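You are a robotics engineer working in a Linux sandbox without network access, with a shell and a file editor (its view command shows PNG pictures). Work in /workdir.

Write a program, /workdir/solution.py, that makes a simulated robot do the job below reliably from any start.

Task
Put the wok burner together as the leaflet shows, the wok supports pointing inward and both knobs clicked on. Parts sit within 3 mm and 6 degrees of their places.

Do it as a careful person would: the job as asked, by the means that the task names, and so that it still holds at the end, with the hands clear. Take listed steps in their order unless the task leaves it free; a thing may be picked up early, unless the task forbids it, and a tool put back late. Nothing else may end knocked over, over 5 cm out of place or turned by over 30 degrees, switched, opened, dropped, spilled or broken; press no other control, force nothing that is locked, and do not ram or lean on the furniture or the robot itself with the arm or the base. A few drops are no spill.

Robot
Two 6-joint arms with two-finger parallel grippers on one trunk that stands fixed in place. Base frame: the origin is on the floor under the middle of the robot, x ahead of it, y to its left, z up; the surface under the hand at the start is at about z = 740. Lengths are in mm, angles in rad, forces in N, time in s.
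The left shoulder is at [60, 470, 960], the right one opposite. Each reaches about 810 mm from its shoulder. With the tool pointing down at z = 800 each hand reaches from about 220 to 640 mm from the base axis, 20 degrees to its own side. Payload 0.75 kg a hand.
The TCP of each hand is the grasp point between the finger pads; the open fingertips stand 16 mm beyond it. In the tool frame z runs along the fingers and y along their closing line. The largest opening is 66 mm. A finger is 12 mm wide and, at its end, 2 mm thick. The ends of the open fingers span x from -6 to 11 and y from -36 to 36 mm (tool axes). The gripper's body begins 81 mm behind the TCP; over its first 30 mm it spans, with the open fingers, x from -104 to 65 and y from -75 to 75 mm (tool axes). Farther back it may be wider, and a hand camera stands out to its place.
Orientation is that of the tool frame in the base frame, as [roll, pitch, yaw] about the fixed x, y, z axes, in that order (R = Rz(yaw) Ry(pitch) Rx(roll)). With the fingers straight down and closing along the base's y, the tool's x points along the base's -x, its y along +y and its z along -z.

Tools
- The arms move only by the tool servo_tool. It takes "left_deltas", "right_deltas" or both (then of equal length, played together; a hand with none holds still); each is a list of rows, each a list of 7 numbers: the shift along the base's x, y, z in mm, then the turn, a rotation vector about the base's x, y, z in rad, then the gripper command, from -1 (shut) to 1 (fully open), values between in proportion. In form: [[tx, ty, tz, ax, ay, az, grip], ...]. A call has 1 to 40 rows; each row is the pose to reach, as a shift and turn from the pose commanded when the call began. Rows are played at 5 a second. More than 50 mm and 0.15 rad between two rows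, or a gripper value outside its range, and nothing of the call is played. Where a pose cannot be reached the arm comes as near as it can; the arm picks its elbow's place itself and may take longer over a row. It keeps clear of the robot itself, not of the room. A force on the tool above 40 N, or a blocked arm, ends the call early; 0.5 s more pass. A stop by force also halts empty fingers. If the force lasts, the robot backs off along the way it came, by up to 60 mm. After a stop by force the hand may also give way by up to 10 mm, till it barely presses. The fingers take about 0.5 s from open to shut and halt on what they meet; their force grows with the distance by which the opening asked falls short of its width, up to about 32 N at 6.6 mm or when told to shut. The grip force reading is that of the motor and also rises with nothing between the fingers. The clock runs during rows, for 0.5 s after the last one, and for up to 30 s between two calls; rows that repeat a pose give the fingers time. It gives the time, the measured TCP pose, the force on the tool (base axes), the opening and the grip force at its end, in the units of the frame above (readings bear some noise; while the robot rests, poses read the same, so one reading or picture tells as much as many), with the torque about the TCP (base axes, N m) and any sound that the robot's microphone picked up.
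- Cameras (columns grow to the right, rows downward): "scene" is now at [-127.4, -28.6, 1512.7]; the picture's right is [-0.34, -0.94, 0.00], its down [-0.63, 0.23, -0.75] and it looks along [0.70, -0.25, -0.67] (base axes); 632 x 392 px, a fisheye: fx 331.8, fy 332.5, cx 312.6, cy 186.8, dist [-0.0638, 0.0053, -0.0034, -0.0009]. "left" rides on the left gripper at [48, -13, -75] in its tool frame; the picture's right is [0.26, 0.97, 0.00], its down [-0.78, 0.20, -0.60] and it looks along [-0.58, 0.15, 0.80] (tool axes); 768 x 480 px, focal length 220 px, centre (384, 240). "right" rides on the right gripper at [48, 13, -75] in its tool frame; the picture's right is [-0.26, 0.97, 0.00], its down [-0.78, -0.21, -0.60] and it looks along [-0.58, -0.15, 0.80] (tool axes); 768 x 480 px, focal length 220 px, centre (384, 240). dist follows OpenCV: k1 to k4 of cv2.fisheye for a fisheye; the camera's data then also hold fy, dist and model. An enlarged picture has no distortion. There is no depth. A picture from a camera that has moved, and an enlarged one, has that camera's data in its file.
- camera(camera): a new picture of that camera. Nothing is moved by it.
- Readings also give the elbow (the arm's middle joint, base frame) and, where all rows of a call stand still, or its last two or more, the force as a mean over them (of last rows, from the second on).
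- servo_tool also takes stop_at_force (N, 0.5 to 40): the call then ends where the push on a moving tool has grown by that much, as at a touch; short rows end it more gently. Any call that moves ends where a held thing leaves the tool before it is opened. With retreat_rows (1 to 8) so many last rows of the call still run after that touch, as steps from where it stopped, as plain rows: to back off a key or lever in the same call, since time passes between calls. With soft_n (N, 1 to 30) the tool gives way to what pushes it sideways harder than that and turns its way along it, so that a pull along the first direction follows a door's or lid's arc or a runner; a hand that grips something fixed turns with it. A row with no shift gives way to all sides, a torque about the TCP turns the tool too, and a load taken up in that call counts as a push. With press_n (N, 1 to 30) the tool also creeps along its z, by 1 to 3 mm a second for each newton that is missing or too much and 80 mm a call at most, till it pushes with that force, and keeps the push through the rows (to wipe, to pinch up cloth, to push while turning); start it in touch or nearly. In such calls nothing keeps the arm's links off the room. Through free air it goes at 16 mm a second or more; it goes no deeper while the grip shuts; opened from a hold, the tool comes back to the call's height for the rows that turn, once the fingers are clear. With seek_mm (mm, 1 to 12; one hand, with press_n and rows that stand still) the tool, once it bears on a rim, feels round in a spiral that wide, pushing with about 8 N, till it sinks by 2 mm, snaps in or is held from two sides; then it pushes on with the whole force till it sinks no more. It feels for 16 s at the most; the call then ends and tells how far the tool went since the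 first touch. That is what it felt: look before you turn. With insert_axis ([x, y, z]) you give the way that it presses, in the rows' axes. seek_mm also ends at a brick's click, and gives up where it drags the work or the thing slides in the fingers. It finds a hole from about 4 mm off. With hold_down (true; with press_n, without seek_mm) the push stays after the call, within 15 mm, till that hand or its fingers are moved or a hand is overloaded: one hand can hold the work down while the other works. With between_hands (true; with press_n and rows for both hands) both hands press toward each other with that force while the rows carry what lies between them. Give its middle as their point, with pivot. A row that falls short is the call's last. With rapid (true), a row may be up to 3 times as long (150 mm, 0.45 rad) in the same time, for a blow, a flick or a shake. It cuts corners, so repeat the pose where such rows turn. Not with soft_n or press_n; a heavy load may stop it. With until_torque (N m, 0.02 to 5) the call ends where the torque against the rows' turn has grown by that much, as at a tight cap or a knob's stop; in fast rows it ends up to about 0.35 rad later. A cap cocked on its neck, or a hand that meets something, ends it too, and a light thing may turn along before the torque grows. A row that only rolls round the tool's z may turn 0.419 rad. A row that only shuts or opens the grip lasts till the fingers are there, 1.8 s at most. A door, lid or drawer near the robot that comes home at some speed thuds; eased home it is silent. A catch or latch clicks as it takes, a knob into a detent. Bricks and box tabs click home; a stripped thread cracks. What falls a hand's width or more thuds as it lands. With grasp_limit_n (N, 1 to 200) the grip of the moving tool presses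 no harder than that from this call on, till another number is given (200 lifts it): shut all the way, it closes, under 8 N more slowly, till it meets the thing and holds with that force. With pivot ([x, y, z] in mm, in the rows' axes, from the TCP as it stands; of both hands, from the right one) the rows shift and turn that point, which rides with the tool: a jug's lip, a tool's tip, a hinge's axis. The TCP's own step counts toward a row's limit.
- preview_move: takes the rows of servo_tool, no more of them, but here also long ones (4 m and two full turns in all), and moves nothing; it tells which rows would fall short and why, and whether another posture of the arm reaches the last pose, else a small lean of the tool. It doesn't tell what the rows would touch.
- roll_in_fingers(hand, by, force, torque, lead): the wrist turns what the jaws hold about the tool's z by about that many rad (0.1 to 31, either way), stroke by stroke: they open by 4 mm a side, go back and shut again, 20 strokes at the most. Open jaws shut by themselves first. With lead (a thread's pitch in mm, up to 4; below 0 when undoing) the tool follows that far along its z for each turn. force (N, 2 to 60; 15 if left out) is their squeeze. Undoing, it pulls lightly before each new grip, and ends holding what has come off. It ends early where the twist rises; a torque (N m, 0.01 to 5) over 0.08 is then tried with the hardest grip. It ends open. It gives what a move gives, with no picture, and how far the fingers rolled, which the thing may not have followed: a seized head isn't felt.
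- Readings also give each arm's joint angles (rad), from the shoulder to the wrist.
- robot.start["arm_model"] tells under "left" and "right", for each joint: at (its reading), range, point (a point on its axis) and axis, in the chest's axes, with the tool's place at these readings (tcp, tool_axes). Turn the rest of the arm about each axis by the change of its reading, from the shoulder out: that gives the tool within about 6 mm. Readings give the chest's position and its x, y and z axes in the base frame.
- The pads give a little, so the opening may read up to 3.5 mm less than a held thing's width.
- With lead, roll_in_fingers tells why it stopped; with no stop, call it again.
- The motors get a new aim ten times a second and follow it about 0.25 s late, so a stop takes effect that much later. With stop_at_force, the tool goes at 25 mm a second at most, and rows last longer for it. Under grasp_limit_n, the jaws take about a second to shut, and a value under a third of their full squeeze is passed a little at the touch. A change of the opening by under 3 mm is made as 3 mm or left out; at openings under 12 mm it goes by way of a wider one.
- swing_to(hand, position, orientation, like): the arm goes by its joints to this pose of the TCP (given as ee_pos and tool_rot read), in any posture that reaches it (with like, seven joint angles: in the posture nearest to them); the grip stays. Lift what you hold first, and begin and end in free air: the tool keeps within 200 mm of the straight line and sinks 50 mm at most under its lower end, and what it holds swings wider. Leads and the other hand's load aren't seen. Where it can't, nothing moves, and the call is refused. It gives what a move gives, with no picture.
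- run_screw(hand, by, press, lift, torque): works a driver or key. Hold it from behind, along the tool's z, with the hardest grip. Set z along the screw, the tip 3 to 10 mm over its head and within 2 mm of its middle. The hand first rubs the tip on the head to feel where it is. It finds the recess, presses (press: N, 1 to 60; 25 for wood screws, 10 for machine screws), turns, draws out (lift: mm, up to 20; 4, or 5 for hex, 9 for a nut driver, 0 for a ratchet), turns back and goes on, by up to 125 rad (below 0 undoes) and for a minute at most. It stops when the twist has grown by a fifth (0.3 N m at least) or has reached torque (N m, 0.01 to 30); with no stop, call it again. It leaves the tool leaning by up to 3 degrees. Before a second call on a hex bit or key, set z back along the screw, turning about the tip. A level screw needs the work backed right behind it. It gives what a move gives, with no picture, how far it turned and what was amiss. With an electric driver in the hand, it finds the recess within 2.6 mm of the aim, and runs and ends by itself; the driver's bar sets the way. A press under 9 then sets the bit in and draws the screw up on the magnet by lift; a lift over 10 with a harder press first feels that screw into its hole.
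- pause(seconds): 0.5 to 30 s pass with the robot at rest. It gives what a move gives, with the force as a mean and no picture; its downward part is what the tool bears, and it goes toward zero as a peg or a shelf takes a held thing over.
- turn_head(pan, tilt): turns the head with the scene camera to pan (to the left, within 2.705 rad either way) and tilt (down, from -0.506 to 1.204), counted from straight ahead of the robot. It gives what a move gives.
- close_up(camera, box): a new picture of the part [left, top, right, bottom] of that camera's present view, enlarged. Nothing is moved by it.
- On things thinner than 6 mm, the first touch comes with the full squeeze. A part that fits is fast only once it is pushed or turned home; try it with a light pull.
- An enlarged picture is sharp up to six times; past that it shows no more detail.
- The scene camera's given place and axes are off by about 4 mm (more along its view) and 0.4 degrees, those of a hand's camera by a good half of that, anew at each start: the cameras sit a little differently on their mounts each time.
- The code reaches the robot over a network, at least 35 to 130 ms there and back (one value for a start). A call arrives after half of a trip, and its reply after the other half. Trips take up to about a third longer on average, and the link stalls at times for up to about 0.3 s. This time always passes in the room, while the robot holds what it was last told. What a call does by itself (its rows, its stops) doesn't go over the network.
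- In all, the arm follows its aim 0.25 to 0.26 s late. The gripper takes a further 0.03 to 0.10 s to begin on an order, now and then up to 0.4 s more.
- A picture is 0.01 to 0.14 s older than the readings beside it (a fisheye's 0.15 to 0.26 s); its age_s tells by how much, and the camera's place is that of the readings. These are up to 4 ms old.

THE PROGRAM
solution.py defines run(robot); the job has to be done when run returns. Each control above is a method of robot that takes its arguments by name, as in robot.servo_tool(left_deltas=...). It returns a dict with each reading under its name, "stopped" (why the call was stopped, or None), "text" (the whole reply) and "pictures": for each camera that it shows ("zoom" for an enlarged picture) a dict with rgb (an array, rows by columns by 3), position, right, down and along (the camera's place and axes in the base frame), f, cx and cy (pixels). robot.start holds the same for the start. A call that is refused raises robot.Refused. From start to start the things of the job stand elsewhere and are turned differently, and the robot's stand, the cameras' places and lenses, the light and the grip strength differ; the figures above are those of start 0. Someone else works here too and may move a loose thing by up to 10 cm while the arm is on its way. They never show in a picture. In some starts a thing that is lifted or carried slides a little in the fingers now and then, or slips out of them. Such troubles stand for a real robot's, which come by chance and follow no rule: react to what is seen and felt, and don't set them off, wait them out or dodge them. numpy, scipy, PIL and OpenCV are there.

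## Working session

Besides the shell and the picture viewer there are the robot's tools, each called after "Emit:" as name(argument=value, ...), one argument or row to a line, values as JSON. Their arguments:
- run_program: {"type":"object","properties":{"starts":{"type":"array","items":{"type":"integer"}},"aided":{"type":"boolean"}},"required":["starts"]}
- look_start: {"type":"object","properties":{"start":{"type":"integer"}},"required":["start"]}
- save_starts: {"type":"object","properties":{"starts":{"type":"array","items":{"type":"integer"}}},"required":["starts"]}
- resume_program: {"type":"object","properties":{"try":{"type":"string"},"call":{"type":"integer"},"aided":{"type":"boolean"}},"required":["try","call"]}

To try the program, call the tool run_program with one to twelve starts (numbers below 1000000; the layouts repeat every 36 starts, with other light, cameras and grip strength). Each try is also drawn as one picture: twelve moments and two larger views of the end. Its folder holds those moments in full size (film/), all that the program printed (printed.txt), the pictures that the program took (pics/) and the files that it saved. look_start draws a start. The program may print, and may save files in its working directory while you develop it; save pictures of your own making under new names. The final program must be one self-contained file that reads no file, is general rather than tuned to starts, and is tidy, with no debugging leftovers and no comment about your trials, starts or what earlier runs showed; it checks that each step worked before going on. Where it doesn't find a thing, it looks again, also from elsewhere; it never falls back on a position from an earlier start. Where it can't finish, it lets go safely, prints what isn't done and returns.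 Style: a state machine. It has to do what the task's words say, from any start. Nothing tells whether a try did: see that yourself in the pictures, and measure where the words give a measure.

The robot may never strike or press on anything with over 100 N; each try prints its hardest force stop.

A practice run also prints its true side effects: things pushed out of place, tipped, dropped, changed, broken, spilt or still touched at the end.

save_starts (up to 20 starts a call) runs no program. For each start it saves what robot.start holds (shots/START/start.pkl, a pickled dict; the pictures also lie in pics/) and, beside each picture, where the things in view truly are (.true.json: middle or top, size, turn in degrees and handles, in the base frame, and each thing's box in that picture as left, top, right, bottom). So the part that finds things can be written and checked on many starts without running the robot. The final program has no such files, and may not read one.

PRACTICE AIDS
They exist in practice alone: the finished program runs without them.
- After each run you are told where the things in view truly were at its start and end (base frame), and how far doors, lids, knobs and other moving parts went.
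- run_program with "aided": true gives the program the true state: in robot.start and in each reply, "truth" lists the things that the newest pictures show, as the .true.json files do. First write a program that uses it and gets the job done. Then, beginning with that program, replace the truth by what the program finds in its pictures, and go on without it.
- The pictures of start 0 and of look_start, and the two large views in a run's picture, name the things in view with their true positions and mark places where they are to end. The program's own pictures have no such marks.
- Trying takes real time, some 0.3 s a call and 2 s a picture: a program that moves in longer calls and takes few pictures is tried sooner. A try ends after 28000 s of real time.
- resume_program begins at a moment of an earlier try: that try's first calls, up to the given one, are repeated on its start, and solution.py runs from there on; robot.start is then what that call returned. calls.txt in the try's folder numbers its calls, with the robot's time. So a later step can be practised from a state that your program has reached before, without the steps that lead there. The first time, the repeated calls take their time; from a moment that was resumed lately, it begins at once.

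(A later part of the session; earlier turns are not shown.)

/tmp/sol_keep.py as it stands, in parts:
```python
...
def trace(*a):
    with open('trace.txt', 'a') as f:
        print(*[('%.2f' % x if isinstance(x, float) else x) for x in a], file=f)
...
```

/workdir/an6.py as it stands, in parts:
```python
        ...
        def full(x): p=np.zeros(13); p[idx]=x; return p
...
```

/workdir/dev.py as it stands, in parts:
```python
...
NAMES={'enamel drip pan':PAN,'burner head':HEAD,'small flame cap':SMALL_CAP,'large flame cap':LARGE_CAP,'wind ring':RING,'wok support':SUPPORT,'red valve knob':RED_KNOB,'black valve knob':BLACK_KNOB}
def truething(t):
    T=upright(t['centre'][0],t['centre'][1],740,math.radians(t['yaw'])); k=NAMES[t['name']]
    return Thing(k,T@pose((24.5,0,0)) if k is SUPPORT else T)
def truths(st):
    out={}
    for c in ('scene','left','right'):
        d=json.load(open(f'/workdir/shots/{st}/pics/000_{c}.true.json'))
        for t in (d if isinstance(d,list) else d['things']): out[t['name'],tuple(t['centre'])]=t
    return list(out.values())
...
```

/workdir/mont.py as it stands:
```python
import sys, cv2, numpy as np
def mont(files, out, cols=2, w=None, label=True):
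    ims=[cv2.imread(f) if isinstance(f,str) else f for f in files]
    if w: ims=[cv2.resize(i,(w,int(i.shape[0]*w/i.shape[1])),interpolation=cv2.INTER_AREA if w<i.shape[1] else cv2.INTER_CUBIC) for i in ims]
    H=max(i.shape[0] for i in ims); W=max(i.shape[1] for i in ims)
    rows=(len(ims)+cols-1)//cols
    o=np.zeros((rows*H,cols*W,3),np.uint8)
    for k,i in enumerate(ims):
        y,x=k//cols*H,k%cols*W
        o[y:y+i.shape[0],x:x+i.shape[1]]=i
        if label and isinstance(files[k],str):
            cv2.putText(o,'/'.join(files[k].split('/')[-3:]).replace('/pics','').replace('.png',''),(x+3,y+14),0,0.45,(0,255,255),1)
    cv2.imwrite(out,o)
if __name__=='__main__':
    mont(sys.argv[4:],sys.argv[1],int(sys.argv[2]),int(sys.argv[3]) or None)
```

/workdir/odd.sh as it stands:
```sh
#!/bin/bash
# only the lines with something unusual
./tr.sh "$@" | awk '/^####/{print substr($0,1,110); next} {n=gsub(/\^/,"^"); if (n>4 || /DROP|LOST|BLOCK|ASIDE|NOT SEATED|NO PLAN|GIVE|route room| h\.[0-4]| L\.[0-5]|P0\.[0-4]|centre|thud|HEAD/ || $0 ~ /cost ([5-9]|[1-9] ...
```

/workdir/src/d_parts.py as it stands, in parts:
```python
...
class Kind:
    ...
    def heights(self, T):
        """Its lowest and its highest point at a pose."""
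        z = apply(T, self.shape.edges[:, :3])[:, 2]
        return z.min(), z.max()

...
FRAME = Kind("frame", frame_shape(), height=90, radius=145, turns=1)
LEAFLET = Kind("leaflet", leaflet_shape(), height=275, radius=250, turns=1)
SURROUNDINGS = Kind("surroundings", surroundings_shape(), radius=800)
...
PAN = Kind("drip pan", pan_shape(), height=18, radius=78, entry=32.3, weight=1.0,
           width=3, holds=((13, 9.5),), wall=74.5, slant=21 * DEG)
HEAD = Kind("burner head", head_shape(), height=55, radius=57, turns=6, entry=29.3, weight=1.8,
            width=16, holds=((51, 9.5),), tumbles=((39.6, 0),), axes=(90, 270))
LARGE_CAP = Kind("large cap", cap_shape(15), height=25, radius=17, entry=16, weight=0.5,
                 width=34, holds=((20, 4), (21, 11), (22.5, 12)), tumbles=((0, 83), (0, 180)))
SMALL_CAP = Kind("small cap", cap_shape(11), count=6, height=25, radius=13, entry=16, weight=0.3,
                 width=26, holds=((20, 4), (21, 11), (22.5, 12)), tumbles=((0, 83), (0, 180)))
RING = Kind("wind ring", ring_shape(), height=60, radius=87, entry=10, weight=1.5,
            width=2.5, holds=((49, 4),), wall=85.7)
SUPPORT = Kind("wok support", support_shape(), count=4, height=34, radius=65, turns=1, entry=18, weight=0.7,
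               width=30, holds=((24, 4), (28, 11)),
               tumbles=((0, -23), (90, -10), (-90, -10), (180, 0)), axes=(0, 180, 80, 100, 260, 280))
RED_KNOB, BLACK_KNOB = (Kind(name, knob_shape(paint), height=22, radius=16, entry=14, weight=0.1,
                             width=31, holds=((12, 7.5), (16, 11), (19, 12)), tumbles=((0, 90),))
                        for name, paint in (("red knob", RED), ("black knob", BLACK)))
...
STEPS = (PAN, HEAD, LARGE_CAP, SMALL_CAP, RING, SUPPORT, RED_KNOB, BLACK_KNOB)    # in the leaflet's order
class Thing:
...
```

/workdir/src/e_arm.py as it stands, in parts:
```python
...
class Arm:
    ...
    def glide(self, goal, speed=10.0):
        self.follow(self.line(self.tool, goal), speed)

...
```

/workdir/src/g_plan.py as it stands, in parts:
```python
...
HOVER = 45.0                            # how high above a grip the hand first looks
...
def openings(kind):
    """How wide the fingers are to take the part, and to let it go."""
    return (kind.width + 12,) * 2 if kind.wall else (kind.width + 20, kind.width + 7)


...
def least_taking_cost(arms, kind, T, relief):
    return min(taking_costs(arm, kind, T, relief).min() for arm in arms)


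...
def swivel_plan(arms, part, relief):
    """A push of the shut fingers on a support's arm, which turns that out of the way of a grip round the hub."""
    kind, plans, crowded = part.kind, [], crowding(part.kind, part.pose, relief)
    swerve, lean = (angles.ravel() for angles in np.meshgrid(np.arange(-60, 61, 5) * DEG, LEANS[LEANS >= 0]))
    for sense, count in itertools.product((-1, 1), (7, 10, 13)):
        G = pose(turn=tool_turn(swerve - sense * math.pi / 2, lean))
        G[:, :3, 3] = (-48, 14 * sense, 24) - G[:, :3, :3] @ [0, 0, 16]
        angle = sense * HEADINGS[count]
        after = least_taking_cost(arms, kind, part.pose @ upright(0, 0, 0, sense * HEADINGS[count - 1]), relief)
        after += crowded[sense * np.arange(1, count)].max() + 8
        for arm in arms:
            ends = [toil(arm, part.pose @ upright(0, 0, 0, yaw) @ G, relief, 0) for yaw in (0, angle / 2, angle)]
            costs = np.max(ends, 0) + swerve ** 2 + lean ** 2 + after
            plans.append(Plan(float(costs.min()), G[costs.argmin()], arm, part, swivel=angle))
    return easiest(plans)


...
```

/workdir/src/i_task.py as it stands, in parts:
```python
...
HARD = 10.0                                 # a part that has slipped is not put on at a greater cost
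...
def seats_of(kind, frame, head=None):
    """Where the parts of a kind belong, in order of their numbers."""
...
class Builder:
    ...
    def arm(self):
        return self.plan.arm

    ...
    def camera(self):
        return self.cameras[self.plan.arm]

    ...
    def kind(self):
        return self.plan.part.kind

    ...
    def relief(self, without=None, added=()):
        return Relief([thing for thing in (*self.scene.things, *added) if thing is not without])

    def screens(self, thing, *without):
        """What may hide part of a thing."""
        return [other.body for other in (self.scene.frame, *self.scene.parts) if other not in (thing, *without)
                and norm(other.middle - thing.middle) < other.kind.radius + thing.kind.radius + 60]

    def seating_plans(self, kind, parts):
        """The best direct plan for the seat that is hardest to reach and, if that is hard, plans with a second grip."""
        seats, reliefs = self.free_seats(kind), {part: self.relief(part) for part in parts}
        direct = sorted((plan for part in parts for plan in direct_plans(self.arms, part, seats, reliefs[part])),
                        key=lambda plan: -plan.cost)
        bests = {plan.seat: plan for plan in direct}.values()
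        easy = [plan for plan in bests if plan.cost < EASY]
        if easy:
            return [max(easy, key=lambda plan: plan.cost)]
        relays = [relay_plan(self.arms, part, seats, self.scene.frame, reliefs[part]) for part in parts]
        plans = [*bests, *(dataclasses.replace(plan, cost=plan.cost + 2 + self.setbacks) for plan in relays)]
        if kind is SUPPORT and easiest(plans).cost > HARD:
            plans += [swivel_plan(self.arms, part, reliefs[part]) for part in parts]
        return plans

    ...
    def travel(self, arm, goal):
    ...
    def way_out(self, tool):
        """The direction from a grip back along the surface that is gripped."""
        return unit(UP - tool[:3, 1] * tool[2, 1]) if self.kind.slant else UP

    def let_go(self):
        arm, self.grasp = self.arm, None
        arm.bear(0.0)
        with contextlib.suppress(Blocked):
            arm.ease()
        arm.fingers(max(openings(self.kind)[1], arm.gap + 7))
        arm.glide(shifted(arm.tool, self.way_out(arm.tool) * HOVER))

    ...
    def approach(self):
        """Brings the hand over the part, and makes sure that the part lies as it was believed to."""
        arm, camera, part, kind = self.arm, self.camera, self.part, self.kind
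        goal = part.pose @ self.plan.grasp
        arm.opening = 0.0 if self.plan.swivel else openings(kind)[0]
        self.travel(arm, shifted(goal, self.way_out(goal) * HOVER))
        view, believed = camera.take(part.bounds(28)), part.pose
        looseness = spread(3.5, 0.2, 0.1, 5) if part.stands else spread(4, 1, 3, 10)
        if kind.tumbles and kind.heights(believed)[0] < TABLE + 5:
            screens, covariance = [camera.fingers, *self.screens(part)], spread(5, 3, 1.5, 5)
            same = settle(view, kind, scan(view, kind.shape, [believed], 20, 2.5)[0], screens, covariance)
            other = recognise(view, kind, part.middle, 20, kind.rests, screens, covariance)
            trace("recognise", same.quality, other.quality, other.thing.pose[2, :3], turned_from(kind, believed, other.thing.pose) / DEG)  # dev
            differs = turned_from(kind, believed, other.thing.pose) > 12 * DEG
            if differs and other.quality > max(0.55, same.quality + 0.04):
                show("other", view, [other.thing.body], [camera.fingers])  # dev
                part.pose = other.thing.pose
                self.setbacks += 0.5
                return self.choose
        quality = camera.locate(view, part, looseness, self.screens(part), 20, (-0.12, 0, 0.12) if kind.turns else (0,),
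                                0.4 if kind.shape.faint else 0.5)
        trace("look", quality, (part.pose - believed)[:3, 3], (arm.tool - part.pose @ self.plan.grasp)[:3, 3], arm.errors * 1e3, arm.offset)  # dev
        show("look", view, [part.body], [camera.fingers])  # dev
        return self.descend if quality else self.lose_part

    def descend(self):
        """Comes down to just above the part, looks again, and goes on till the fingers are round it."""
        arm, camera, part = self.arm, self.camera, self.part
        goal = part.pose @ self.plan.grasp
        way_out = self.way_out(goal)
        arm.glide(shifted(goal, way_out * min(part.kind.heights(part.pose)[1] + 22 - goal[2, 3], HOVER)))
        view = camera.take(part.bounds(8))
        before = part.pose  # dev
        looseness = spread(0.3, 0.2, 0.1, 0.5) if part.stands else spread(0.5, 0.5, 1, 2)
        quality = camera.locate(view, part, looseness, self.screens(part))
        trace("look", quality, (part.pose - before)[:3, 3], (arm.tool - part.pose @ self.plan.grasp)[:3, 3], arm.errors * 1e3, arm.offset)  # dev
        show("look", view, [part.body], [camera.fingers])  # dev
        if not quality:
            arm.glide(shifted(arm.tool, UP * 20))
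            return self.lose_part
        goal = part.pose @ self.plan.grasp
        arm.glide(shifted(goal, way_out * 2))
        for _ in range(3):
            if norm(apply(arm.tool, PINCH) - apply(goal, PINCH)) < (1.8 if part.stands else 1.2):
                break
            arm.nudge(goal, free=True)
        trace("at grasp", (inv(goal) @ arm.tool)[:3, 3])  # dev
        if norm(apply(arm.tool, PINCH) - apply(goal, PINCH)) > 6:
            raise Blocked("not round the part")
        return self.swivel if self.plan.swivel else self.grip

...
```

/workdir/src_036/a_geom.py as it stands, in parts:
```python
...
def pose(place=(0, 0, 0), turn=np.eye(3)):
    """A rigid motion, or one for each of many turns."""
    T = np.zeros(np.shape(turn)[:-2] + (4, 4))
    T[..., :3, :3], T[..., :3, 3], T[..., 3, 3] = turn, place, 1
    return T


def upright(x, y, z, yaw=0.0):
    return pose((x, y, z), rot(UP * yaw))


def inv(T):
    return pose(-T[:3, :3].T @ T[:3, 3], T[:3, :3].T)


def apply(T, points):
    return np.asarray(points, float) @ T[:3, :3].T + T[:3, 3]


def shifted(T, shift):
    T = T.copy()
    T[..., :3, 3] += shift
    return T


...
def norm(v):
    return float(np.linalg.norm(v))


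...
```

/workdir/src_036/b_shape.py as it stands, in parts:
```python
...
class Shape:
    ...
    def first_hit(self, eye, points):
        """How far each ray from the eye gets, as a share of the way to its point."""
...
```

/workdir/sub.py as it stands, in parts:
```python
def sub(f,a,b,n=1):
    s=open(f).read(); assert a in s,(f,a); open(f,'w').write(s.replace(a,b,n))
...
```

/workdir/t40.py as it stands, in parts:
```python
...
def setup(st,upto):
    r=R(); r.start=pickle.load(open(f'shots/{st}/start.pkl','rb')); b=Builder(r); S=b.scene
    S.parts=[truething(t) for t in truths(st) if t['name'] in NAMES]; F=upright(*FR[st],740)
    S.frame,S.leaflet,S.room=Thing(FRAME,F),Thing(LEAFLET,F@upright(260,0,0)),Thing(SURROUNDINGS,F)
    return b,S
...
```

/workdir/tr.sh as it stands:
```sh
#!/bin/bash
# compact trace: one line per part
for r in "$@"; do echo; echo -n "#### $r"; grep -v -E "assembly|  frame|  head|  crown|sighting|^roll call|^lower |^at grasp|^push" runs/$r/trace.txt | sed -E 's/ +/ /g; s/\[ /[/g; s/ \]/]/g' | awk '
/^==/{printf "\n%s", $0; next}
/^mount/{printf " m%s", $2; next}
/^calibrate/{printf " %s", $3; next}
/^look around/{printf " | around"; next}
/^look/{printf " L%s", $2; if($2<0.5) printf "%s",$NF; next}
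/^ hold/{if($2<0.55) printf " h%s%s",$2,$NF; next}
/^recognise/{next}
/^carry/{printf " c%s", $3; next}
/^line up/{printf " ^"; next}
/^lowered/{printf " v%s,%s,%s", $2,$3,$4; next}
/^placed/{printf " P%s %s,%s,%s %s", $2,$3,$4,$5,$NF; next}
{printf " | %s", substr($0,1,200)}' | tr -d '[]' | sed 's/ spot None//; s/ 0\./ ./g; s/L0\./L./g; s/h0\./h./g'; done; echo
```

```bash
cd /workdir && cat /tmp/a.txt /tmp/b.txt | sort -n | tail -n +14 | cut -c1-260; W=520 ./odd.sh 039_start23 039_start27 039_start28 039_start30
```

```text
13 [556 -95] 511s head/l10:4.8@480,120>376,25(4s) ring/l38:16.1@649,122>488,105(14s) ring/r60:11.8@488,105>488,-355(18s) supp/l0:9.0@443,333 SWIVEL-35 supp/l0:9.1@443,333 SWIVEL-35 supp/l0:9.3@443,333 SWIVEL-35 supp/l0:9.4@443,333 SWIVEL35 supp/l0:9.3@443,333 
14 [406 -45] 93s 
15 [ 456 -145] 331s ring/l10:2.0@537,92>308,55(31s) supp/l5:4.2@307,297>316,55(98s) supp/l33:5.5@685,218>296,35(60s)
16 [506 -95] 128s head/l10:3.9@394,150>326,5(18s) ring/l10:2.3@578,155>358,105(18s) supp/l40:8.4@748,299>346,25(29s)
17 [ 406 -145] 416s ring/l10:2.0@474,108>298,75(24s) supp/l5:4.0@453,324>346,35(70s) supp/r20:5.6@217,-484 knob/l5:2.4@278,230>286,55(54s) knob/l10:2.8@260,320>286,55(76s)
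18 [ 406 -145] 308s head/l5:3.8@302,129>266,15(27s) ring/l10:2.0@504,65>298,75(31s) supp/l5:4.3@458,339>306,55(36s) knob/l10:2.8@260,283>286,55(43s)
19 [406 -45] 160s 
20 [ 506 -145] 373s head/l10:3.8@405,61>326,15(16s) ring/l10:2.7@566,95>458,55(29s) supp/l5:3.9@527,301>326,35(88s) supp/l5:4.1@506,235>326,35(33s) knob/l0:2.3@374,291>326,55(57s)
21 [ 456 -145] 149s ring/l10:2.0@522,99>308,55(24s) supp/l5:3.9@445,221>296,35(24s)
22 [506 -95] 168s head/l10:3.9@397,99>326,5(10s) ring/l10:7.8@592,182>438,105(21s) ring/r28:5.7@438,105 supp/l40:8.2@752,317>346,45(30s)
23 [ 456 -145] 88s head/l25:4.4@500,68>276,-45(8s) ring/l25:6.2@673,200>488,55(9s) supp/l5:4.1@359,219>296,-45(13s) knob/l50:12.4@614,-11>316,55(8s)
24 [406 -95] 187s 
25 [406 -95] 208s head/l5:3.8@291,143>266,45(11s) supp/l5:4.4@592,273>286,45(54s) supp/l10:5.9@268,350>386,105(26s)
26 [456 -45] 153s 
27 [ 556 -145] 92s head/l10:4.0@423,54>376,15(7s) ring/l28:14.9@646,139>528,55(5s) ring/r45:11.5@528,55>628,-465(4s) supp/l10:4.2@632,316>376,-5(20s) supp/l38:11.3@722,313 SWIVEL50 supp/l35:6.6@722,313>376,-85(6s) knob/l5:2.2@440,227>376,-5(8s)
28 [456   5] 53s cap/r30:22.3@603,-59
29 [506  55] 138s supp/r5:9.5@444,-98>386,-125(31s) supp/l50:6.2@386,-125
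30 [506 -95] 65s head/l10:3.9@357,141>326,25(4s) cap/r35:14.1@656,-137 ring/l10:2.3@532,158>358,105(7s) supp/l0:6.8@379,363>366,85(7s)
31 [456   5] 113s 
#### 039_start23 | frame .90 458.2 -142.6 .23 | leaflet .50 263.2 -31. 1.98 #1 m0.99 .86 .84 m0.97 .88 .88
== wind ring left 672.9 202.9 seat None spot 489.4 57.5 lean 25.00 cost 6.70 wind ring swivel .00 height 46.28 heading -79.99 L.74 L.77 | set down .1 -1.2 .1
== red knob left 615.6 -7.8 seat None spot 297.4 56.7 lean 50.00 cost 13.52 red knob swivel .00 height 18.57 heading -40.00 L.88 L.79 | set down -0.9 2.7 -0.4
== red knob right 297.4 56.7 seat 0 lean 10.00 cost .04 red knob swivel .00 height 12.49 heading 70.23 L.86 L.85 c0.04 ^ ^ ^ h.54#146 v-1.5,-0.3,13. h.54#147 ^ h.48#148 v0.3,0.4,6.8 P0.75 .1,-0.4,0.2 #149 | !! heard: snap
#### 039_start27 | frame .88 560.7 -149.3 -0.35 | leaflet .50 275.5 41.5 5.03 #1 m1.00 .87 .81 m0.99 .90 .91
== wind ring left 652.7 134.7 seat None spot 533.9 50.9 lean 32.50 cost 16.22 wind ring swivel .00 height 46.47 heading -80.01 L.79 L.78 | set down .9 -2.3 .1
== wind ring right 533.9 50.9 seat None spot 591.1 -409.5 lean 45.00 cost 12.06 wind ring swivel .00 height 46.88 heading 74.65 L.76 L.81 | set down 1.4 2.6 .3
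== wind ring right 591.1 -409.5 seat 0 lean 15.00 cost .04 wind ring swivel .00 height 46.10 heading -0.35 L.81 L.87 c0.00 ^ ^ v-0.8,2.,0.7 | centre -0.6 1.3 .7 .00 | centre -0.8 -0.6 .5 .00 P0.95 -0.6,-1.3,0.5 #102
== wok support left 731.5 308.8 seat None lean 37.50 cost 12.15 wok support swivel 35.00 height 29.62 heading -45.14 L.99 L.99
== wok support left 731.4 306.5 seat None spot 381.1 -88.2 lean 40.00 cost 8.14 wok support swivel .00 height 31.06 heading -37.53 L.99 L.99 | set down -1. -0.1 -2.6
#### 039_start28 | frame .61 452.7 6.1 -0.44 | leaflet .50 230.1 7.7 -2.25 #1 m0.99 .85 .86 m0.99 .93 .88
== small cap left 286. 59. seat 5 lean 15.00 cost .99 small cap swivel .00 height 17.10 heading -45.00 L.85 L.74 h.48#60 c0.85 ^ ^ v-0.3,-0.1,0.5 P0.71 -0.5,0.2,0.2 #65
== small cap left 285. 11.2 seat 3 lean 10.00 cost .13 small cap swivel .00 height 17.05 heading -20.00 L.77 L.79 h.43#68 c0.02 ^ h.54#71 ^ h.54#72 v0.,-0.2,0.4 | true up 2.06 1.71 1.07 | true up 1.71 1.47 .80 h.54#75 | true up 1.47 .07 .72 P0.74 -0.6,-0.2,0.4 #76
== small cap right 595.7 -56.5 seat 4 lean 30.00 cost 21.99 small cap swivel .00 height 26.83 heading 30.00 L.77 L.00#78 | LOST
== small cap right 595.6 -56.7 seat 4 lean 30.00 cost 21.99 small cap swivel .00 height 26.83 heading 30.00 L.63 L.00#83 | LOST
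== small cap right 595.5 -56.7 seat 4 lean 25.00 cost 24.73 small cap swivel .00 height 27.03 heading 25.00 L.93 L.69 c0.23 ^ ^ ^ v0.1,0.4,-0. P0.74 -0.4,0.3,0.2 #95
== wok support left 538.9 465.7 seat 0 lean 32.50 cost 2.64 wok support swivel .00 height 21.47 heading 86.68 L.97 L.99 | !! stopped in row 4 (left hand): the held thing left the tool | BLOCKED grip stopped in row 4 (left hand): the held thing left the tool | DROP OUT gap .00 | BLOCKED drop_out fell short
#### 039_start30 | frame .80 505.9 -91.9 .10 | leaflet .50 233.1 65.4 -6.93 #1 m0.99 .85 .89 m0.99 .91 .90
== drip pan right 574.4 -343.7 seat 0 lean 23.16 cost .13 drip pan swivel .00 height 15.30 heading 31.88 L.88 L.85 c0.05 ^ ^ ^ ^ ^ v0.8,-0.2,26.6 ^ v1.1,-0.4,0.3 P0.89 1.,-0.2,0.3 #21
== small cap right 318.3 -84.2 seat 0 lean 20.00 cost .56 small cap swivel .00 height 17.18 heading .00 L.90 L.84 h.50#44 c0.26 ^ ^ ^ ^ ^ v-0.2,0.2,0.9 P0.72 -0.2,0.2,0.1 #52
== small cap right 371.6 -371.8 seat 4 lean .00 cost .48 small cap swivel .00 height 17.00 heading 20.00 L.75 L.78 c0.02 h.49#86 ^ ^ v-0.5,0.1,0.3 | true up 1.61 .05 .23 P0.68 .2,0.3,0.3 #90
== small cap right 662. -133.9 seat 3 lean 30.00 cost 8.24 small cap swivel .00 height 24.46 heading 20.00 L.92 L.86 c0.28 ^ ^ ^ v0.4,-0.,-0. | true up 1.91 1.46 1.28 | true up 1.46 .22 .31 P0.73 -0.4,0.2,0.2 #101
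== wind ring right 357.5 107.8 seat 0 lean 15.00 cost .31 wind ring swivel .00 height 46.10 heading .10 L.80 L.87 c0.00 ^ ^ v1.,1.,1.4 | centre 1. 1.1 .8 -0.00 | centre -0.1 .8 .5 .00 P0.95 -1.6,0.4,0.6 #115
== wok support left 382.6 370.2 seat None spot 385.6 107.9 lean .00 cost 6.60 wok support swivel .00 height 21.00 heading -55.66 L.86 L.91 | set down .5 -1.3 .2
```

```bash
cd /workdir && grep -n -A32 "== small cap right \[595" runs/039_start28/trace.txt | grep -v sighting | cut -c1-200 | head -50; grep -n -A22 "== wok support left \[538" runs/039_start28/trace.txt | cut -c1-220 | head -40; ls runs/039_start28/v | sed -n '76,86p'
```

```text
315:== small cap right [595.7 -56.5] seat 4 spot None lean 30.00 cost 21.99 small cap swivel 0.00 height 26.83 heading 30.00
316-recognise 0.77 0.78 [-1.   0.   0.1] 83.00
317-look 0.77 [ 3.4 -1.3  0. ] [-3.3  1.1 44.2] [-14.9 -10.    2.7  43.3  14.  -45.1] [-2.9 -0.2 -2.9] #77
318-  searched 0.00 0.00
319-look 0.00 [0. 0. 0.] [ 0.3 -0.1 12.3] [-14.9 -10.    2.7  43.3  14.  -45.1] [-2.9 -0.2 -2.9] #78
320-LOST
336:== small cap right [595.6 -56.7] seat 4 spot None lean 30.00 cost 21.99 small cap swivel 0.00 height 26.83 heading 30.00
337-recognise 0.63 0.63 [0. 0. 1.] 0.00
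338-look 0.63 [ 2.6 -0.9  0. ] [-3.   1.3 44.4] [-14.4  -9.8   3.   43.7  14.1 -44.9] [-3.  -0.2 -2.9] #82
339-  searched 0.00 0.00
340-look 0.00 [0. 0. 0.] [ 1.5  0.4 14. ] [-14.4  -9.8   3.   43.7  14.1 -44.9] [-3.  -0.2 -2.9] #83
341-LOST
357:== small cap right [595.5 -56.7] seat 4 spot None lean 25.00 cost 24.73 small cap swivel 0.00 height 27.03 heading 25.00
358-recognise 0.94 0.93 [0. 0. 1.] 0.00
359-look 0.93 [ 1.8 -0.8 -0. ] [-2.8  3.8 45.4] [-14.   -9.6   3.1  42.9  15.  -45.6] [-3.3 -0.  -2.8] #87
360-look 0.69 [ 0. -0.  0.] [-0.7 -0.6 11.6] [-13.5  -9.7   3.2  43.   14.9 -45.6] [-3.4  0.1 -2.9] #88
361-at grasp [-0.2  0.1 -1. ]
362-  hold 0.82 gap 24.60 [ 0.2 -0.   0.6] [-0.1 -0.1 -0. ] #89
363-carry cost 0.23
364-  frame 0.90
365-  head [ 0.2  0.6 28.4] [  0.1  -0.1 -88.8]
366-  assembly 0.89 [-17.2  -9.8   1.   40.1  19.8 -46.8] [-2.8  1.9 -1.6] #90
367-  frame 0.90
368-  head [ 0.2  0.6 28.4] [  0.1  -0.  -88.8]
369-  assembly 0.95 [-17.3  -9.8   1.1  40.2  19.7 -46.7] [-2.6  1.9 -1.7]
370-  hold 0.58 gap 24.60 [ 0.1 -0.1 -0.1] [-0.2 -0.2 -0. ] #91
371-line up [ 2.4  0.6 35.9] tilt 0.85 turn 0.00
372-  frame 0.98
373-  head [ 0.3  0.6 28.5] [  0.1  -0.1 -88.8]
374-  assembly 0.97 [-17.3  -9.8   1.1  40.2  19.4 -46.6] [-2.7  1.8 -1.7]
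375-  hold 0.59 gap 24.60 [-0.1 -0.   0.1] [-0.  0.  0.] #92
376-line up [-2.2  0.7 19.8] tilt 0.18 turn 0.00
377-  frame 0.99
378-  head [ 0.3  0.6 28.5] [  0.2  -0.1 -88.8]
379-  assembly 0.96 [-17.3  -9.8   1.1  40.2  19.3 -46.5] [-2.7  1.8 -1.7]
380-  hold 0.60 gap 24.60 [-0.  0.  0.] [0. 0. 0.] #93
381-line up [-0.1 -0.9 19.5] tilt 0.18 turn 0.00
382-lower 9 [ 0.4 -0.9 10.1]
383-lower 3.10 [ 0.2 -0.4  3.5]
384-lower -3.00 [ 0.6  0.3 -0.1]
385-  frame 0.98
386-  head [ 0.4  0.6 28.5] [  0.2  -0.1 -88.5]
387-  assembly 0.92 [-17.2  -9.8   1.2  40.1  19.  -46.3] [-2.8  1.6 -1.6]
388-  hold 0.72 gap 24.60 [-0.  0. -0.] [0.  0.1 0. ] #94
389-lowered [ 0.1  0.4 -0. ] tilt 0.05
426:== wok support left [538.9 465.7] seat 0 spot None lean 32.50 cost 2.64 wok support swivel 0.00 height 21.47 heading 86.68
427-recognise 0.97 0.97 [0. 0. 1.] 0.01
428-look 0.97 [0.4 7.3 0. ] [ -2.8 -10.1  44.4] [ -8.   -5.   -6.   17.3  -9.7 -35.1] [-8.   0.9 -2.9] #104
429-look 0.99 [ 0.  -0.   0.1] [-2.3  1.3 24.9] [ -8.6  -4.9  -6.2  19.4  -8.  -35.7] [-8.1  0.8 -3.9] #105
430-at grasp [-1.  -1.5 -0.5]
431-!! stopped in row 4 (left hand): the held thing left the tool; the commanded pose is now the measured one
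432-BLOCKED grip stopped in row 4 (left hand): the held thing left the tool; the commanded pose is now the measured one
433-DROP OUT gap 0.00
434-BLOCKED drop_out fell short
435-  sighting wok support 0.86 [ 392.7 -227.7  757. ] [0. 0. 1.] True
436-  sighting wok support 0.84 [ 550.6 -389.2  757. ] [0. 0. 1.] True
437-  sighting wok support 0.30 [ 889.3 -531.8  757. ] [0. 0. 1.] True
438-  sighting wok support 0.40 [ 837.8 -536.1  757. ] [0. 0. 1.] True
439-  sighting wok support 0.40 [ 807.6 -519.   757. ] [0. 0. 1.] True
440-  sighting black knob 0.32 [ 472.6 -543.2  751. ] [0. 0. 1.] True
441-  sighting wok support 0.29 [ 466.8 -538.8  757. ] [0. 0. 1.] True
442-  sighting wok support 0.48 [ 216. -519.  757.] [0. 0. 1.] False
443-  sighting wok support 0.27 [ 894.3 -539.   757. ] [0. 0. 1.] True #106
444-  sighting wok support 0.92 [671.6 317.8 757. ] [0. 0. 1.] True
445-  sighting wok support 0.93 [541.3 459.7 757. ] [0. 0. 1.] True
446-  sighting black knob 0.81 [402.  394.8 751. ] [0. 0. 1.] True
447-  sighting red knob 0.84 [543.6 403.9 751. ] [0. 0. 1.] True #107 #108
448-== wok support left [541.3 459.7] seat 0 spot None lean 25.00 cost 3.04 wok support swivel 0.00 height 31.63 heading 104.93
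076_placed.jpg
077_look.jpg
078_look.jpg
079_survey.jpg
080_survey.jpg
081_survey.jpg
082_look.jpg
083_look.jpg
084_survey.jpg
085_survey.jpg
086_survey.jpg
```

```bash
cd /workdir && python3 mont.py v/m.png 2 640 runs/039_start28/v/077_look.jpg runs/039_start28/v/078_look.jpg runs/039_start28/v/087_look.jpg runs/039_start28/v/088_look.jpg; grep -n "" runs/039_start28/calls.txt | grep -n -i "left the tool" -B6 -A6 | cut -c1-260
```

```text
(no output)
```

View /workdir/v/m.png

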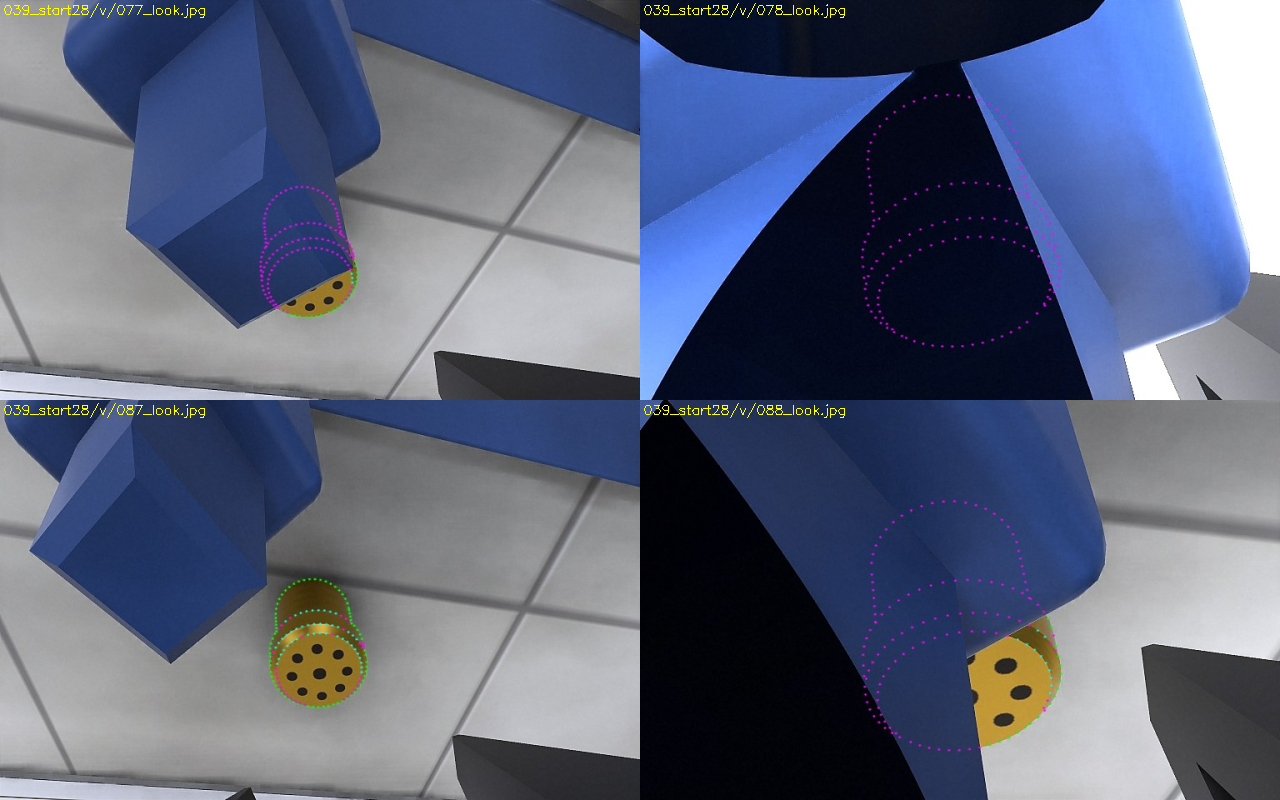

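```bash
cd /workdir && cat > ed.py <<'E'
from sub import *
g='src/g_plan.py'
sub(g,'after += crowded[sense * np.arange(1, count)].max() + 8','after += crowded[sense * np.arange(1, count)].max() + 2')
i='src/i_task.py'
sub(i,'''            plans += [swivel_plan(self.arms, part, reliefs[part]) for part in parts]
''','''            swivels = (swivel_plan(self.arms, part, reliefs[part]) for part in parts)
            plans += [plan for plan in swivels
                      if plan.cost < least_taking_cost(self.arms, kind, plan.part.pose, reliefs[plan.part])]
''')
sub(i,'''    def let_go(self):''','''    def vantage(self, height):
        """The pose so high over the grip; or a higher one, if something would hide the part from there."""
        part, goal = self.part, self.part.pose @ self.plan.grasp
        points = apply(part.pose, part.kind.shape.edges[:, :3])
        points = points[points[:, 2] >= np.median(points[:, 2])]
        tools, costs = [shifted(goal, self.way_out(goal) * (height + rise)) for rise in range(0, 49, 8)], []
        for k, tool in enumerate(tools):
            eye = (tool @ self.camera.mount)[:3, 3]
            hits = [shape.first_hit(apply(inv(T), eye), apply(inv(T), points)) for shape, T in self.screens(part)]
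            costs.append(max(np.any(np.less(hits, 1), 0).mean(), 0.3) + 0.04 * k)
        if np.argmin(costs): trace("vantage", height, np.array(costs) * 100)  # dev
        return tools[np.argmin(costs)]

    def let_go(self):''')
sub(i,'''        goal = part.pose @ self.plan.grasp
        arm.opening = 0.0 if self.plan.swivel else openings(kind)[0]
        self.travel(arm, shifted(goal, self.way_out(goal) * HOVER))
''','''        arm.opening = 0.0 if self.plan.swivel else openings(kind)[0]
        self.travel(arm, self.vantage(HOVER))
''')
sub(i,'''        return self.descend if quality else self.lose_part
''','''        if not quality:
            return self.lose_part
        if self.plan.cost > HARD and norm((part.pose - believed)[:3, 3]) > 2 and self.setbacks < 6:
            self.setbacks += 0.5
            return self.choose            # a hard grip is planned anew for where the part really is
        return self.descend
''')
sub(i,'''        way_out = self.way_out(goal)
        arm.glide(shifted(goal, way_out * min(part.kind.heights(part.pose)[1] + 22 - goal[2, 3], HOVER)))
''','''        arm.glide(self.vantage(min(part.kind.heights(part.pose)[1] + 22 - goal[2, 3], HOVER)))
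''')
sub(i,'arm.glide(shifted(goal, way_out * 2))','arm.glide(shifted(goal, self.way_out(goal) * 2))')
E
python3 ed.py && sed -n '/    def approach/,/    def grip/p' src/i_task.py | grep -v '# dev$' && python3 t13.py 13 27
```

```text
    def approach(self):
        """Brings the hand over the part, and makes sure that the part lies as it was believed to."""
        arm, camera, part, kind = self.arm, self.camera, self.part, self.kind
        arm.opening = 0.0 if self.plan.swivel else openings(kind)[0]
        self.travel(arm, self.vantage(HOVER))
        view, believed = camera.take(part.bounds(28)), part.pose
        looseness = spread(3.5, 0.2, 0.1, 5) if part.stands else spread(4, 1, 3, 10)
        if kind.tumbles and kind.heights(believed)[0] < TABLE + 5:
            screens, covariance = [camera.fingers, *self.screens(part)], spread(5, 3, 1.5, 5)
            same = settle(view, kind, scan(view, kind.shape, [believed], 20, 2.5)[0], screens, covariance)
            other = recognise(view, kind, part.middle, 20, kind.rests, screens, covariance)
            differs = turned_from(kind, believed, other.thing.pose) > 12 * DEG
            if differs and other.quality > max(0.55, same.quality + 0.04):
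                part.pose = other.thing.pose
                self.setbacks += 0.5
                return self.choose
        quality = camera.locate(view, part, looseness, self.screens(part), 20, (-0.12, 0, 0.12) if kind.turns else (0,),
                                0.4 if kind.shape.faint else 0.5)
        if not quality:
            return self.lose_part
        if self.plan.cost > HARD and norm((part.pose - believed)[:3, 3]) > 2 and self.setbacks < 6:
            self.setbacks += 0.5
            return self.choose            # a hard grip is planned anew for where the part really is
        return self.descend

    def descend(self):
        """Comes down to just above the part, looks again, and goes on till the fingers are round it."""
        arm, camera, part = self.arm, self.camera, self.part
        goal = part.pose @ self.plan.grasp
        arm.glide(self.vantage(min(part.kind.heights(part.pose)[1] + 22 - goal[2, 3], HOVER)))
        view = camera.take(part.bounds(8))
        looseness = spread(0.3, 0.2, 0.1, 0.5) if part.stands else spread(0.5, 0.5, 1, 2)
        quality = camera.locate(view, part, looseness, self.screens(part))
        if not quality:
            arm.glide(shifted(arm.tool, UP * 20))
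            return self.lose_part
        goal = part.pose @ self.plan.grasp
        arm.glide(shifted(goal, self.way_out(goal) * 2))
        for _ in range(3):
            if norm(apply(arm.tool, PINCH) - apply(goal, PINCH)) < (1.8 if part.stands else 1.2):
                break
            arm.nudge(goal, free=True)
        if norm(apply(arm.tool, PINCH) - apply(goal, PINCH)) > 6:
            raise Blocked("not round the part")
        return self.swivel if self.plan.swivel else self.grip

    def swivel(self):
        """Pushes a support round on the table. How far it has followed is then looked at."""
        arm, part = self.arm, self.part
        poses = [part.pose @ upright(0, 0, 0, yaw) for yaw in np.linspace(0, self.plan.swivel, 12)]
        arm.follow([arm.solve(T @ self.plan.grasp) for T in poses[1:] + poses[-2:-1]], 6.0)
        part.pose = poses[-2]
        arm.glide(shifted(arm.tool, UP * HOVER))
        self.setbacks += 1
        return self.survey

    def grip(self):
13 [556 -95] 134s head/l10:4.8@480,120>376,25(10s) ring/l38:16.1@649,122>488,105(18s) ring/r60:11.8@488,105>488,-355(15s) supp/l5:11.1@443,333>396,25(27s) supp/r50:7.7@396,25
27 [ 556 -145] 172s head/l10:4.0@423,54>376,15(11s) ring/l28:14.9@646,139>528,55(9s) ring/r45:11.5@528,55>628,-465(9s) supp/l10:4.2@632,316>376,-5(32s) supp/l38:5.3@722,313 SWIVEL50 supp/l35:6.6@722,313>376,-85(16s) knob/l5:2.2@440,227>376,-5(23s)
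```

```bash
cd /workdir && top -bn1 | head -12 && cat > t49.py <<'E'
from dev import *
FR=eval(open('t13.py').read().split('FR=')[1].split('\n')[0])
im=np.full((700,1300,3),255,np.uint8)
def px(x,y): return int(650-y),int(460-x)
cv2.rectangle(im,px(-222,-540),px(460,540),(0,0,0)); cv2.rectangle(im,px(-90,-90),px(90,90),(255,0,0))
col={PAN:(160,160,160),HEAD:(0,160,0),LARGE_CAP:(0,140,255),SMALL_CAP:(0,200,255),RING:(255,120,0),SUPPORT:(0,0,0),RED_KNOB:(0,0,255),BLACK_KNOB:(200,0,200)}
far={}
for st in range(32):
    for t in truths(st):
        if t['name'] in NAMES:
            p=truething(t); x,y=p.pose[:2,3]-FR[st]; cv2.circle(im,px(x,y),7 if p.kind in (PAN,RING,HEAD) else 4,col[p.kind],-1)
            d=min(math.hypot(p.pose[0,3]-60,p.pose[1,3]-s) for s in (470,-470)); far.setdefault(p.kind.name,[]).append((round(d),st))
for k,v in far.items(): print(k,sorted(v)[::-1][:6])
cv2.imwrite('v/m.png',im)
E
python3 t49.py
```

```text
top - 19:51:20 up 15:50,  0 users,  load average: 0.51, 0.71, 1.17
Tasks: 79 total, 1 running, 78 sleep, 0 d-sleep, 0 stopped, 0 zombie
%Cpu(s):  0.0 us,  2.4 sy,  0.0 ni, 97.6 id,  0.0 wa,  0.0 hi,  0.0 si,  0.0 st 
MiB Mem :   3984.7 total,   3393.6 free,    430.9 used,    456.2 buff/cache     
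MiB Swap:      0.0 total,      0.0 free,      0.0 used.   3553.9 avail Mem 

  PID USER      PR  NI    VIRT    RES    SHR S  %CPU  %MEM     TIME+ COMMAND
    1 root      10 -10   67560  14780   9916 S   0.0   0.4   8:32.23 process_a+
    2 root      20   0       0      0      0 S   0.0   0.0   0:00.03 kthreadd
    3 root      20   0       0      0      0 S   0.0   0.0   0:00.00 pool_work+
    4 root       0 -20       0      0      0 I   0.0   0.0   0:00.00 kworker/R+
    5 root       0 -20       0      0      0 I   0.0   0.0   0:00.00 kworker/R+
drip pan [(616, 9), (606, 29), (600, 13), (600, 3), (570, 11), (562, 28)]
burner head [(596, 23), (552, 27), (547, 13), (535, 20), (523, 21), (501, 22)]
small cap [(683, 30), (683, 16), (681, 28), (666, 19), (649, 6), (636, 16)]
large cap [(711, 7), (655, 10), (512, 26), (496, 16), (439, 27), (430, 8)]
wind ring [(684, 13), (673, 27), (670, 23), (654, 11), (630, 20), (609, 15)]
wok support [(709, 22), (708, 16), (681, 27), (679, 13), (674, 15), (674, 12)]
red knob [(719, 23), (578, 29), (541, 13), (518, 30), (518, 26), (507, 27)]
black knob [(619, 4), (602, 30), (590, 3), (543, 16), (507, 23), (499, 10)]
```

View /workdir/v/m.png

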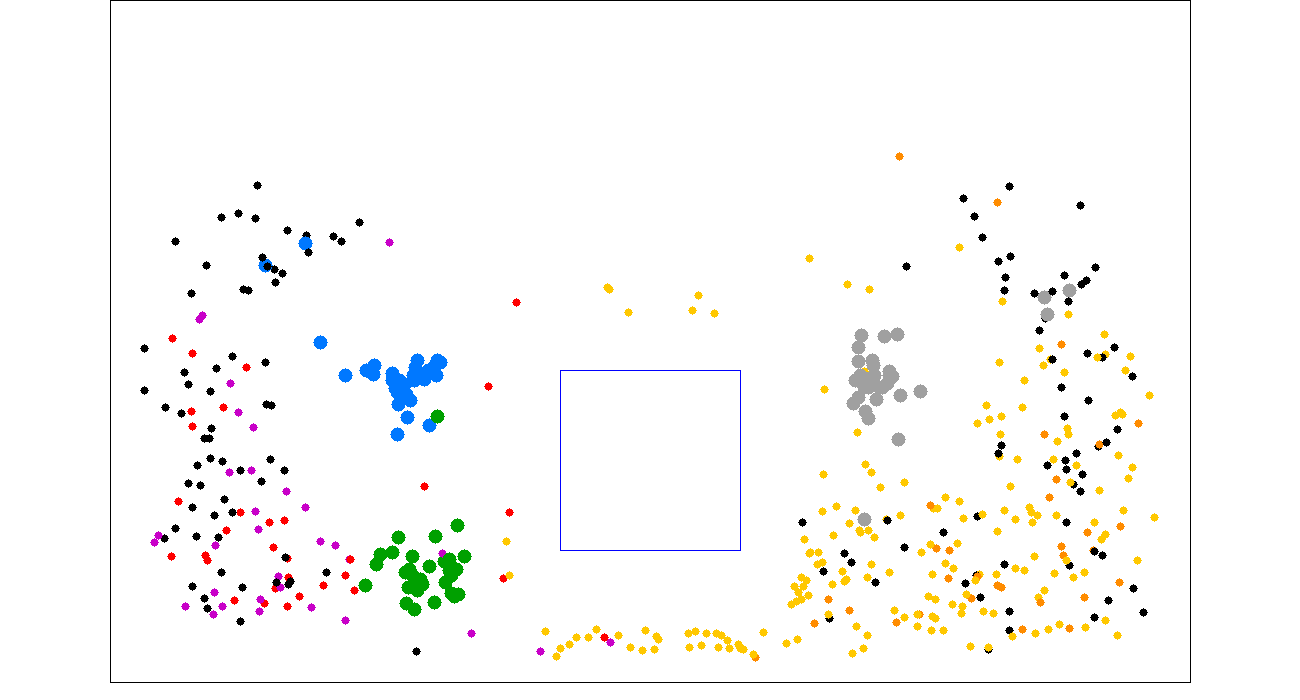

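```bash
cd /workdir && cat > t50.py <<'E'
from t40 import *
import dev; dev.trace=lambda *a: None
kind=dict(s=SMALL_CAP,l=LARGE_CAP,k=RED_KNOB)[sys.argv[1]]; upto=dict(s=SMALL_CAP,l=HEAD,k=SMALL_CAP)[sys.argv[1]]
b,S=setup(28,kind); ys=np.arange(160,-161,-16)
for fx,fy in eval(sys.argv[2]):
    F=upright(fx,fy,740); S.frame,S.leaflet,S.room=Thing(FRAME,F),Thing(LEAFLET,F@upright(260,0,0)),Thing(SURROUNDINGS,F)
    S.parts=[Thing(k,T) for k in STEPS[:STEPS.index(upto)+1] for T in seats_of(k,F)]; rel=b.relief()
    print('stand',fx,fy,' y=160..-160')
    for x in (190,170,155,145):
        s=''
        for y in ys:
            T=F@upright(x,y,0); d=min(norm((T[:3,3]-a.chain.shoulder)[:2]) for a in b.arms)
            if d>722: s+='   .'; continue
            c=least_taking_cost(b.arms,kind,T,rel); s+='  XX' if np.isinf(c) else '%4.0f'%c
        print('  ',x,s,flush=True)
E
(python3 t50.py s "[(406,-145),(406,-95),(406,-45),(456,-145),(456,-95)]" > /tmp/a.txt & python3 t50.py s "[(456,-45),(456,5),(506,-145),(506,-95),(506,-45),(506,5),(506,55),(556,-145),(556,-95)]" > /tmp/b.txt; wait); cat /tmp/a.txt /tmp/b.txt
```

```text
stand 406 -145  y=160..-160
   190    3   4   3   2   1   1   1   0   0   0   0   0   0   0   0   0   0   0   0   0   0
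   170    1   2   3   3   2   1   0   0   0   0   0   0   0   0   0   0   0   0   0   0   0
   155    1   1   2   3   3   1   0   0   0   0   0   0   0   0   0   0   0   0   0   0   0
   145    1   1   2   4   5   2   1   0   0   0   0   0   0   0   0   0   0   0   0   0   0
stand 406 -95  y=160..-160
   190    1   1   2   3   4   3   2   1   1   1   0   0   0   0   0   0   0   0   0   0   0
   170    0   1   1   1   3   2   1   1   0   0   0   0   0   0   1   0   0   0   0   0   0
   155    0   0   1   1   3   2   1   0   0   0   0   0   0   1   1   0   0   0   0   0   0
   145    0   0   1   2   3   3   2   1   0   0   0   0   1   1   1   1   1   0   0   0   0
stand 406 -45  y=160..-160
   190    0   0   1   1   1   2   3   4   3   2   1   1   1   1   0   0   0   0   0   0   0
   170    0   0   0   1   1   2   4   3   2   1   1   1   1   1   1   1   0   0   0   0   0
   155    0   0   0   1   2   3   4   2   2   1   2   3   3   3   2   1   1   0   0   0   0
   145    0   0   0   1   3   6   6   4   2   1   2   3   3   3   4   2   1   0   0   0   0
stand 456 -145  y=160..-160
   190    .   .   .   .  12   4   3   2   1   1   1   1   1   1   0   0   0   0   0   0   0
   170    .   .   .  20   5   3   2   1   1   1   0   0   1   1   2   1   0   0   0   0   0
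   155    4   .   9  27  11   4   1   1   1   0   1   1   1   2   2   2   1   0   0   0   0
   145    3   4   7  15  21   7   3   2   1   1   1   1   2   2   3   3   1   1   0   0   0
stand 456 -95  y=160..-160
   190    4   5   .   .   .   .   .   .   4   5   2   3   2   1   1   1   0   0   0   0   0
   170    2   3   4   .   .   .   8   4   3   2   2   2   2   3   3   2   1   0   0   0   0
   155    1   2   3   4   .  14   6   4   3   2   3   4   5   4   5   2   1   0   0   0   0
   145    1   1   2   4  15  27   9   6   6   4   3   5   4   4   6   4   2   1   0   0   0
stand 456 -45  y=160..-160
   190    1   2   3   4   7   .   .   .   .   .   .   9   5   3   2   1   1   1   0   0   0
   170    1   1   1   2   3   8   .   .   .   9   8   7   8   7   5   2   1   1   0   0   0
   155    0   1   1   2   4  15  XX   .  15  11   8   7   7  10   7   4   2   1   0   0   0
   145    0   0   1   2   5  20  28  18  16  12  10   7   7   8   9   6   3   1   0   0   0
stand 456 5  y=160..-160
   190    1   1   1   1   3   5   6  10   .   .   .   .   .   .   9   6   3   1   1   1   1
   170    0   0   1   1   2   3   7  15  18   .   .   .  25  18   8   4   2   1   1   0   0
   155    0   0   0   1   3   5  20  15  15  13  18  20  15  22  25   5   3   1   0   0   0
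   145    0   0   1   2   3  11  20  28  14  16  18  19  14  31  22  15   3   2   1   0   0
stand 506 -145  y=160..-160
   190    .   .   .   .   .   .   .   .   .  10   8   8   7   6   3   2   1   1   1   1   0
   170    .   .   .   .   .   .   .  14   9   6   5   5   5   6   8   4   2   1   1   0   0
   155    .   .   .   .   .   .  15   9   8   7   6   6   6   7   7   5   3   1   0   0   0
   145    .   .   .   .   .  XX  15   9   8   9   7   6   6   6   9   7   4   2   1   0   0
stand 506 -95  y=160..-160
   190    .   .   .   .   .   .   .   .   .   .   .   .   .  11   8   5   3   1   1   1   1
   170    .   .   .   .   .   .   .   .   .   .  14  10  12  15  11   6   3   1   1   1   0
   155    .   .   .   .   .   .   .   .   .  16  11   8  11  13  22  13   4   2   1   0   0
   145    4   .   .   .   .   .   .   .  30  18  14  11  10  18  18  10   5   2   1   0   0
stand 506 -45  y=160..-160
   190    .   .   .   .   .   .   .   .   .   .   .   .   .   .   .   .  10   4   3   2   1
   170    3   5   .   .   .   .   .   .   .   .   .   .   .   .  XX   9   3   2   1   1   1
   155    2   3   4   .   .   .   .   .   .   .   .   .  17  27  32  24   6   2   1   1   0
   145    1   2   3   7   .   .   .   .   .   .   .  20  17  XX  25  19   8   3   1   0   0
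stand 506 5  y=160..-160
   190    3   4   5   .   .   .   .   .   .   .   .   .   .   .   .   .   .   .   .   4   3
   170    1   2   3   4   7   .   .   .   .   .   .   .   .   .   .   .   .   4   3   2   2
   155    1   1   1   3  10  33   .   .   .   .   .   .   .   .   .  34  12   3   2   1   1
   145    1   1   2   4  14  21  33   .   .   .   .   .   .   .  XX  22  15   4   2   1   1
stand 506 55  y=160..-160
   190    1   2   2   4   7  10   .   .   .   .   .   .   .   .   .   .   .   .   .   .   .
   170    1   1   1   2   3   8  28  18   .   .   .   .   .   .   .   .   .   .   .   .   4
   155    0   1   1   2   6  17  27  23  16  20   .   .   .   .   .   .   .   .   5   4   3
   145    0   0   1   3   7  19  23  34  15  19   .   .   .   .   .   .   .   8   4   3   2
stand 556 -145  y=160..-160
   190    .   .   .   .   .   .   .   .   .   .   .   .   .   .   .   .   .   9   4   3   3
   170    .   .   .   .   .   .   .   .   .   .   .   .   .  18  26  XX   7   3   3   2   1
   155    .   .   .   .   .   .   .   .   .   .   .  16  16  24  29  28  14   4   1   1   1
   145    .   .   .   .   .   .   .   .   .   .  28  19  16  XX  24  19  19   5   2   1   1
stand 556 -95  y=160..-160
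   190    .   .   .   .   .   .   .   .   .   .   .   .   .   .   .   .   .   .   .   .   5
   170    .   .   .   .   .   .   .   .   .   .   .   .   .   .   .   .   .   6   4   3   2
   155    .   .   .   .   .   .   .   .   .   .   .   .   .   .  XX  30  20   6   3   2   1
   145    .   .   .   .   .   .   .   .   .   .   .   .   .  XX  30  20  32   6   2   1   1
```

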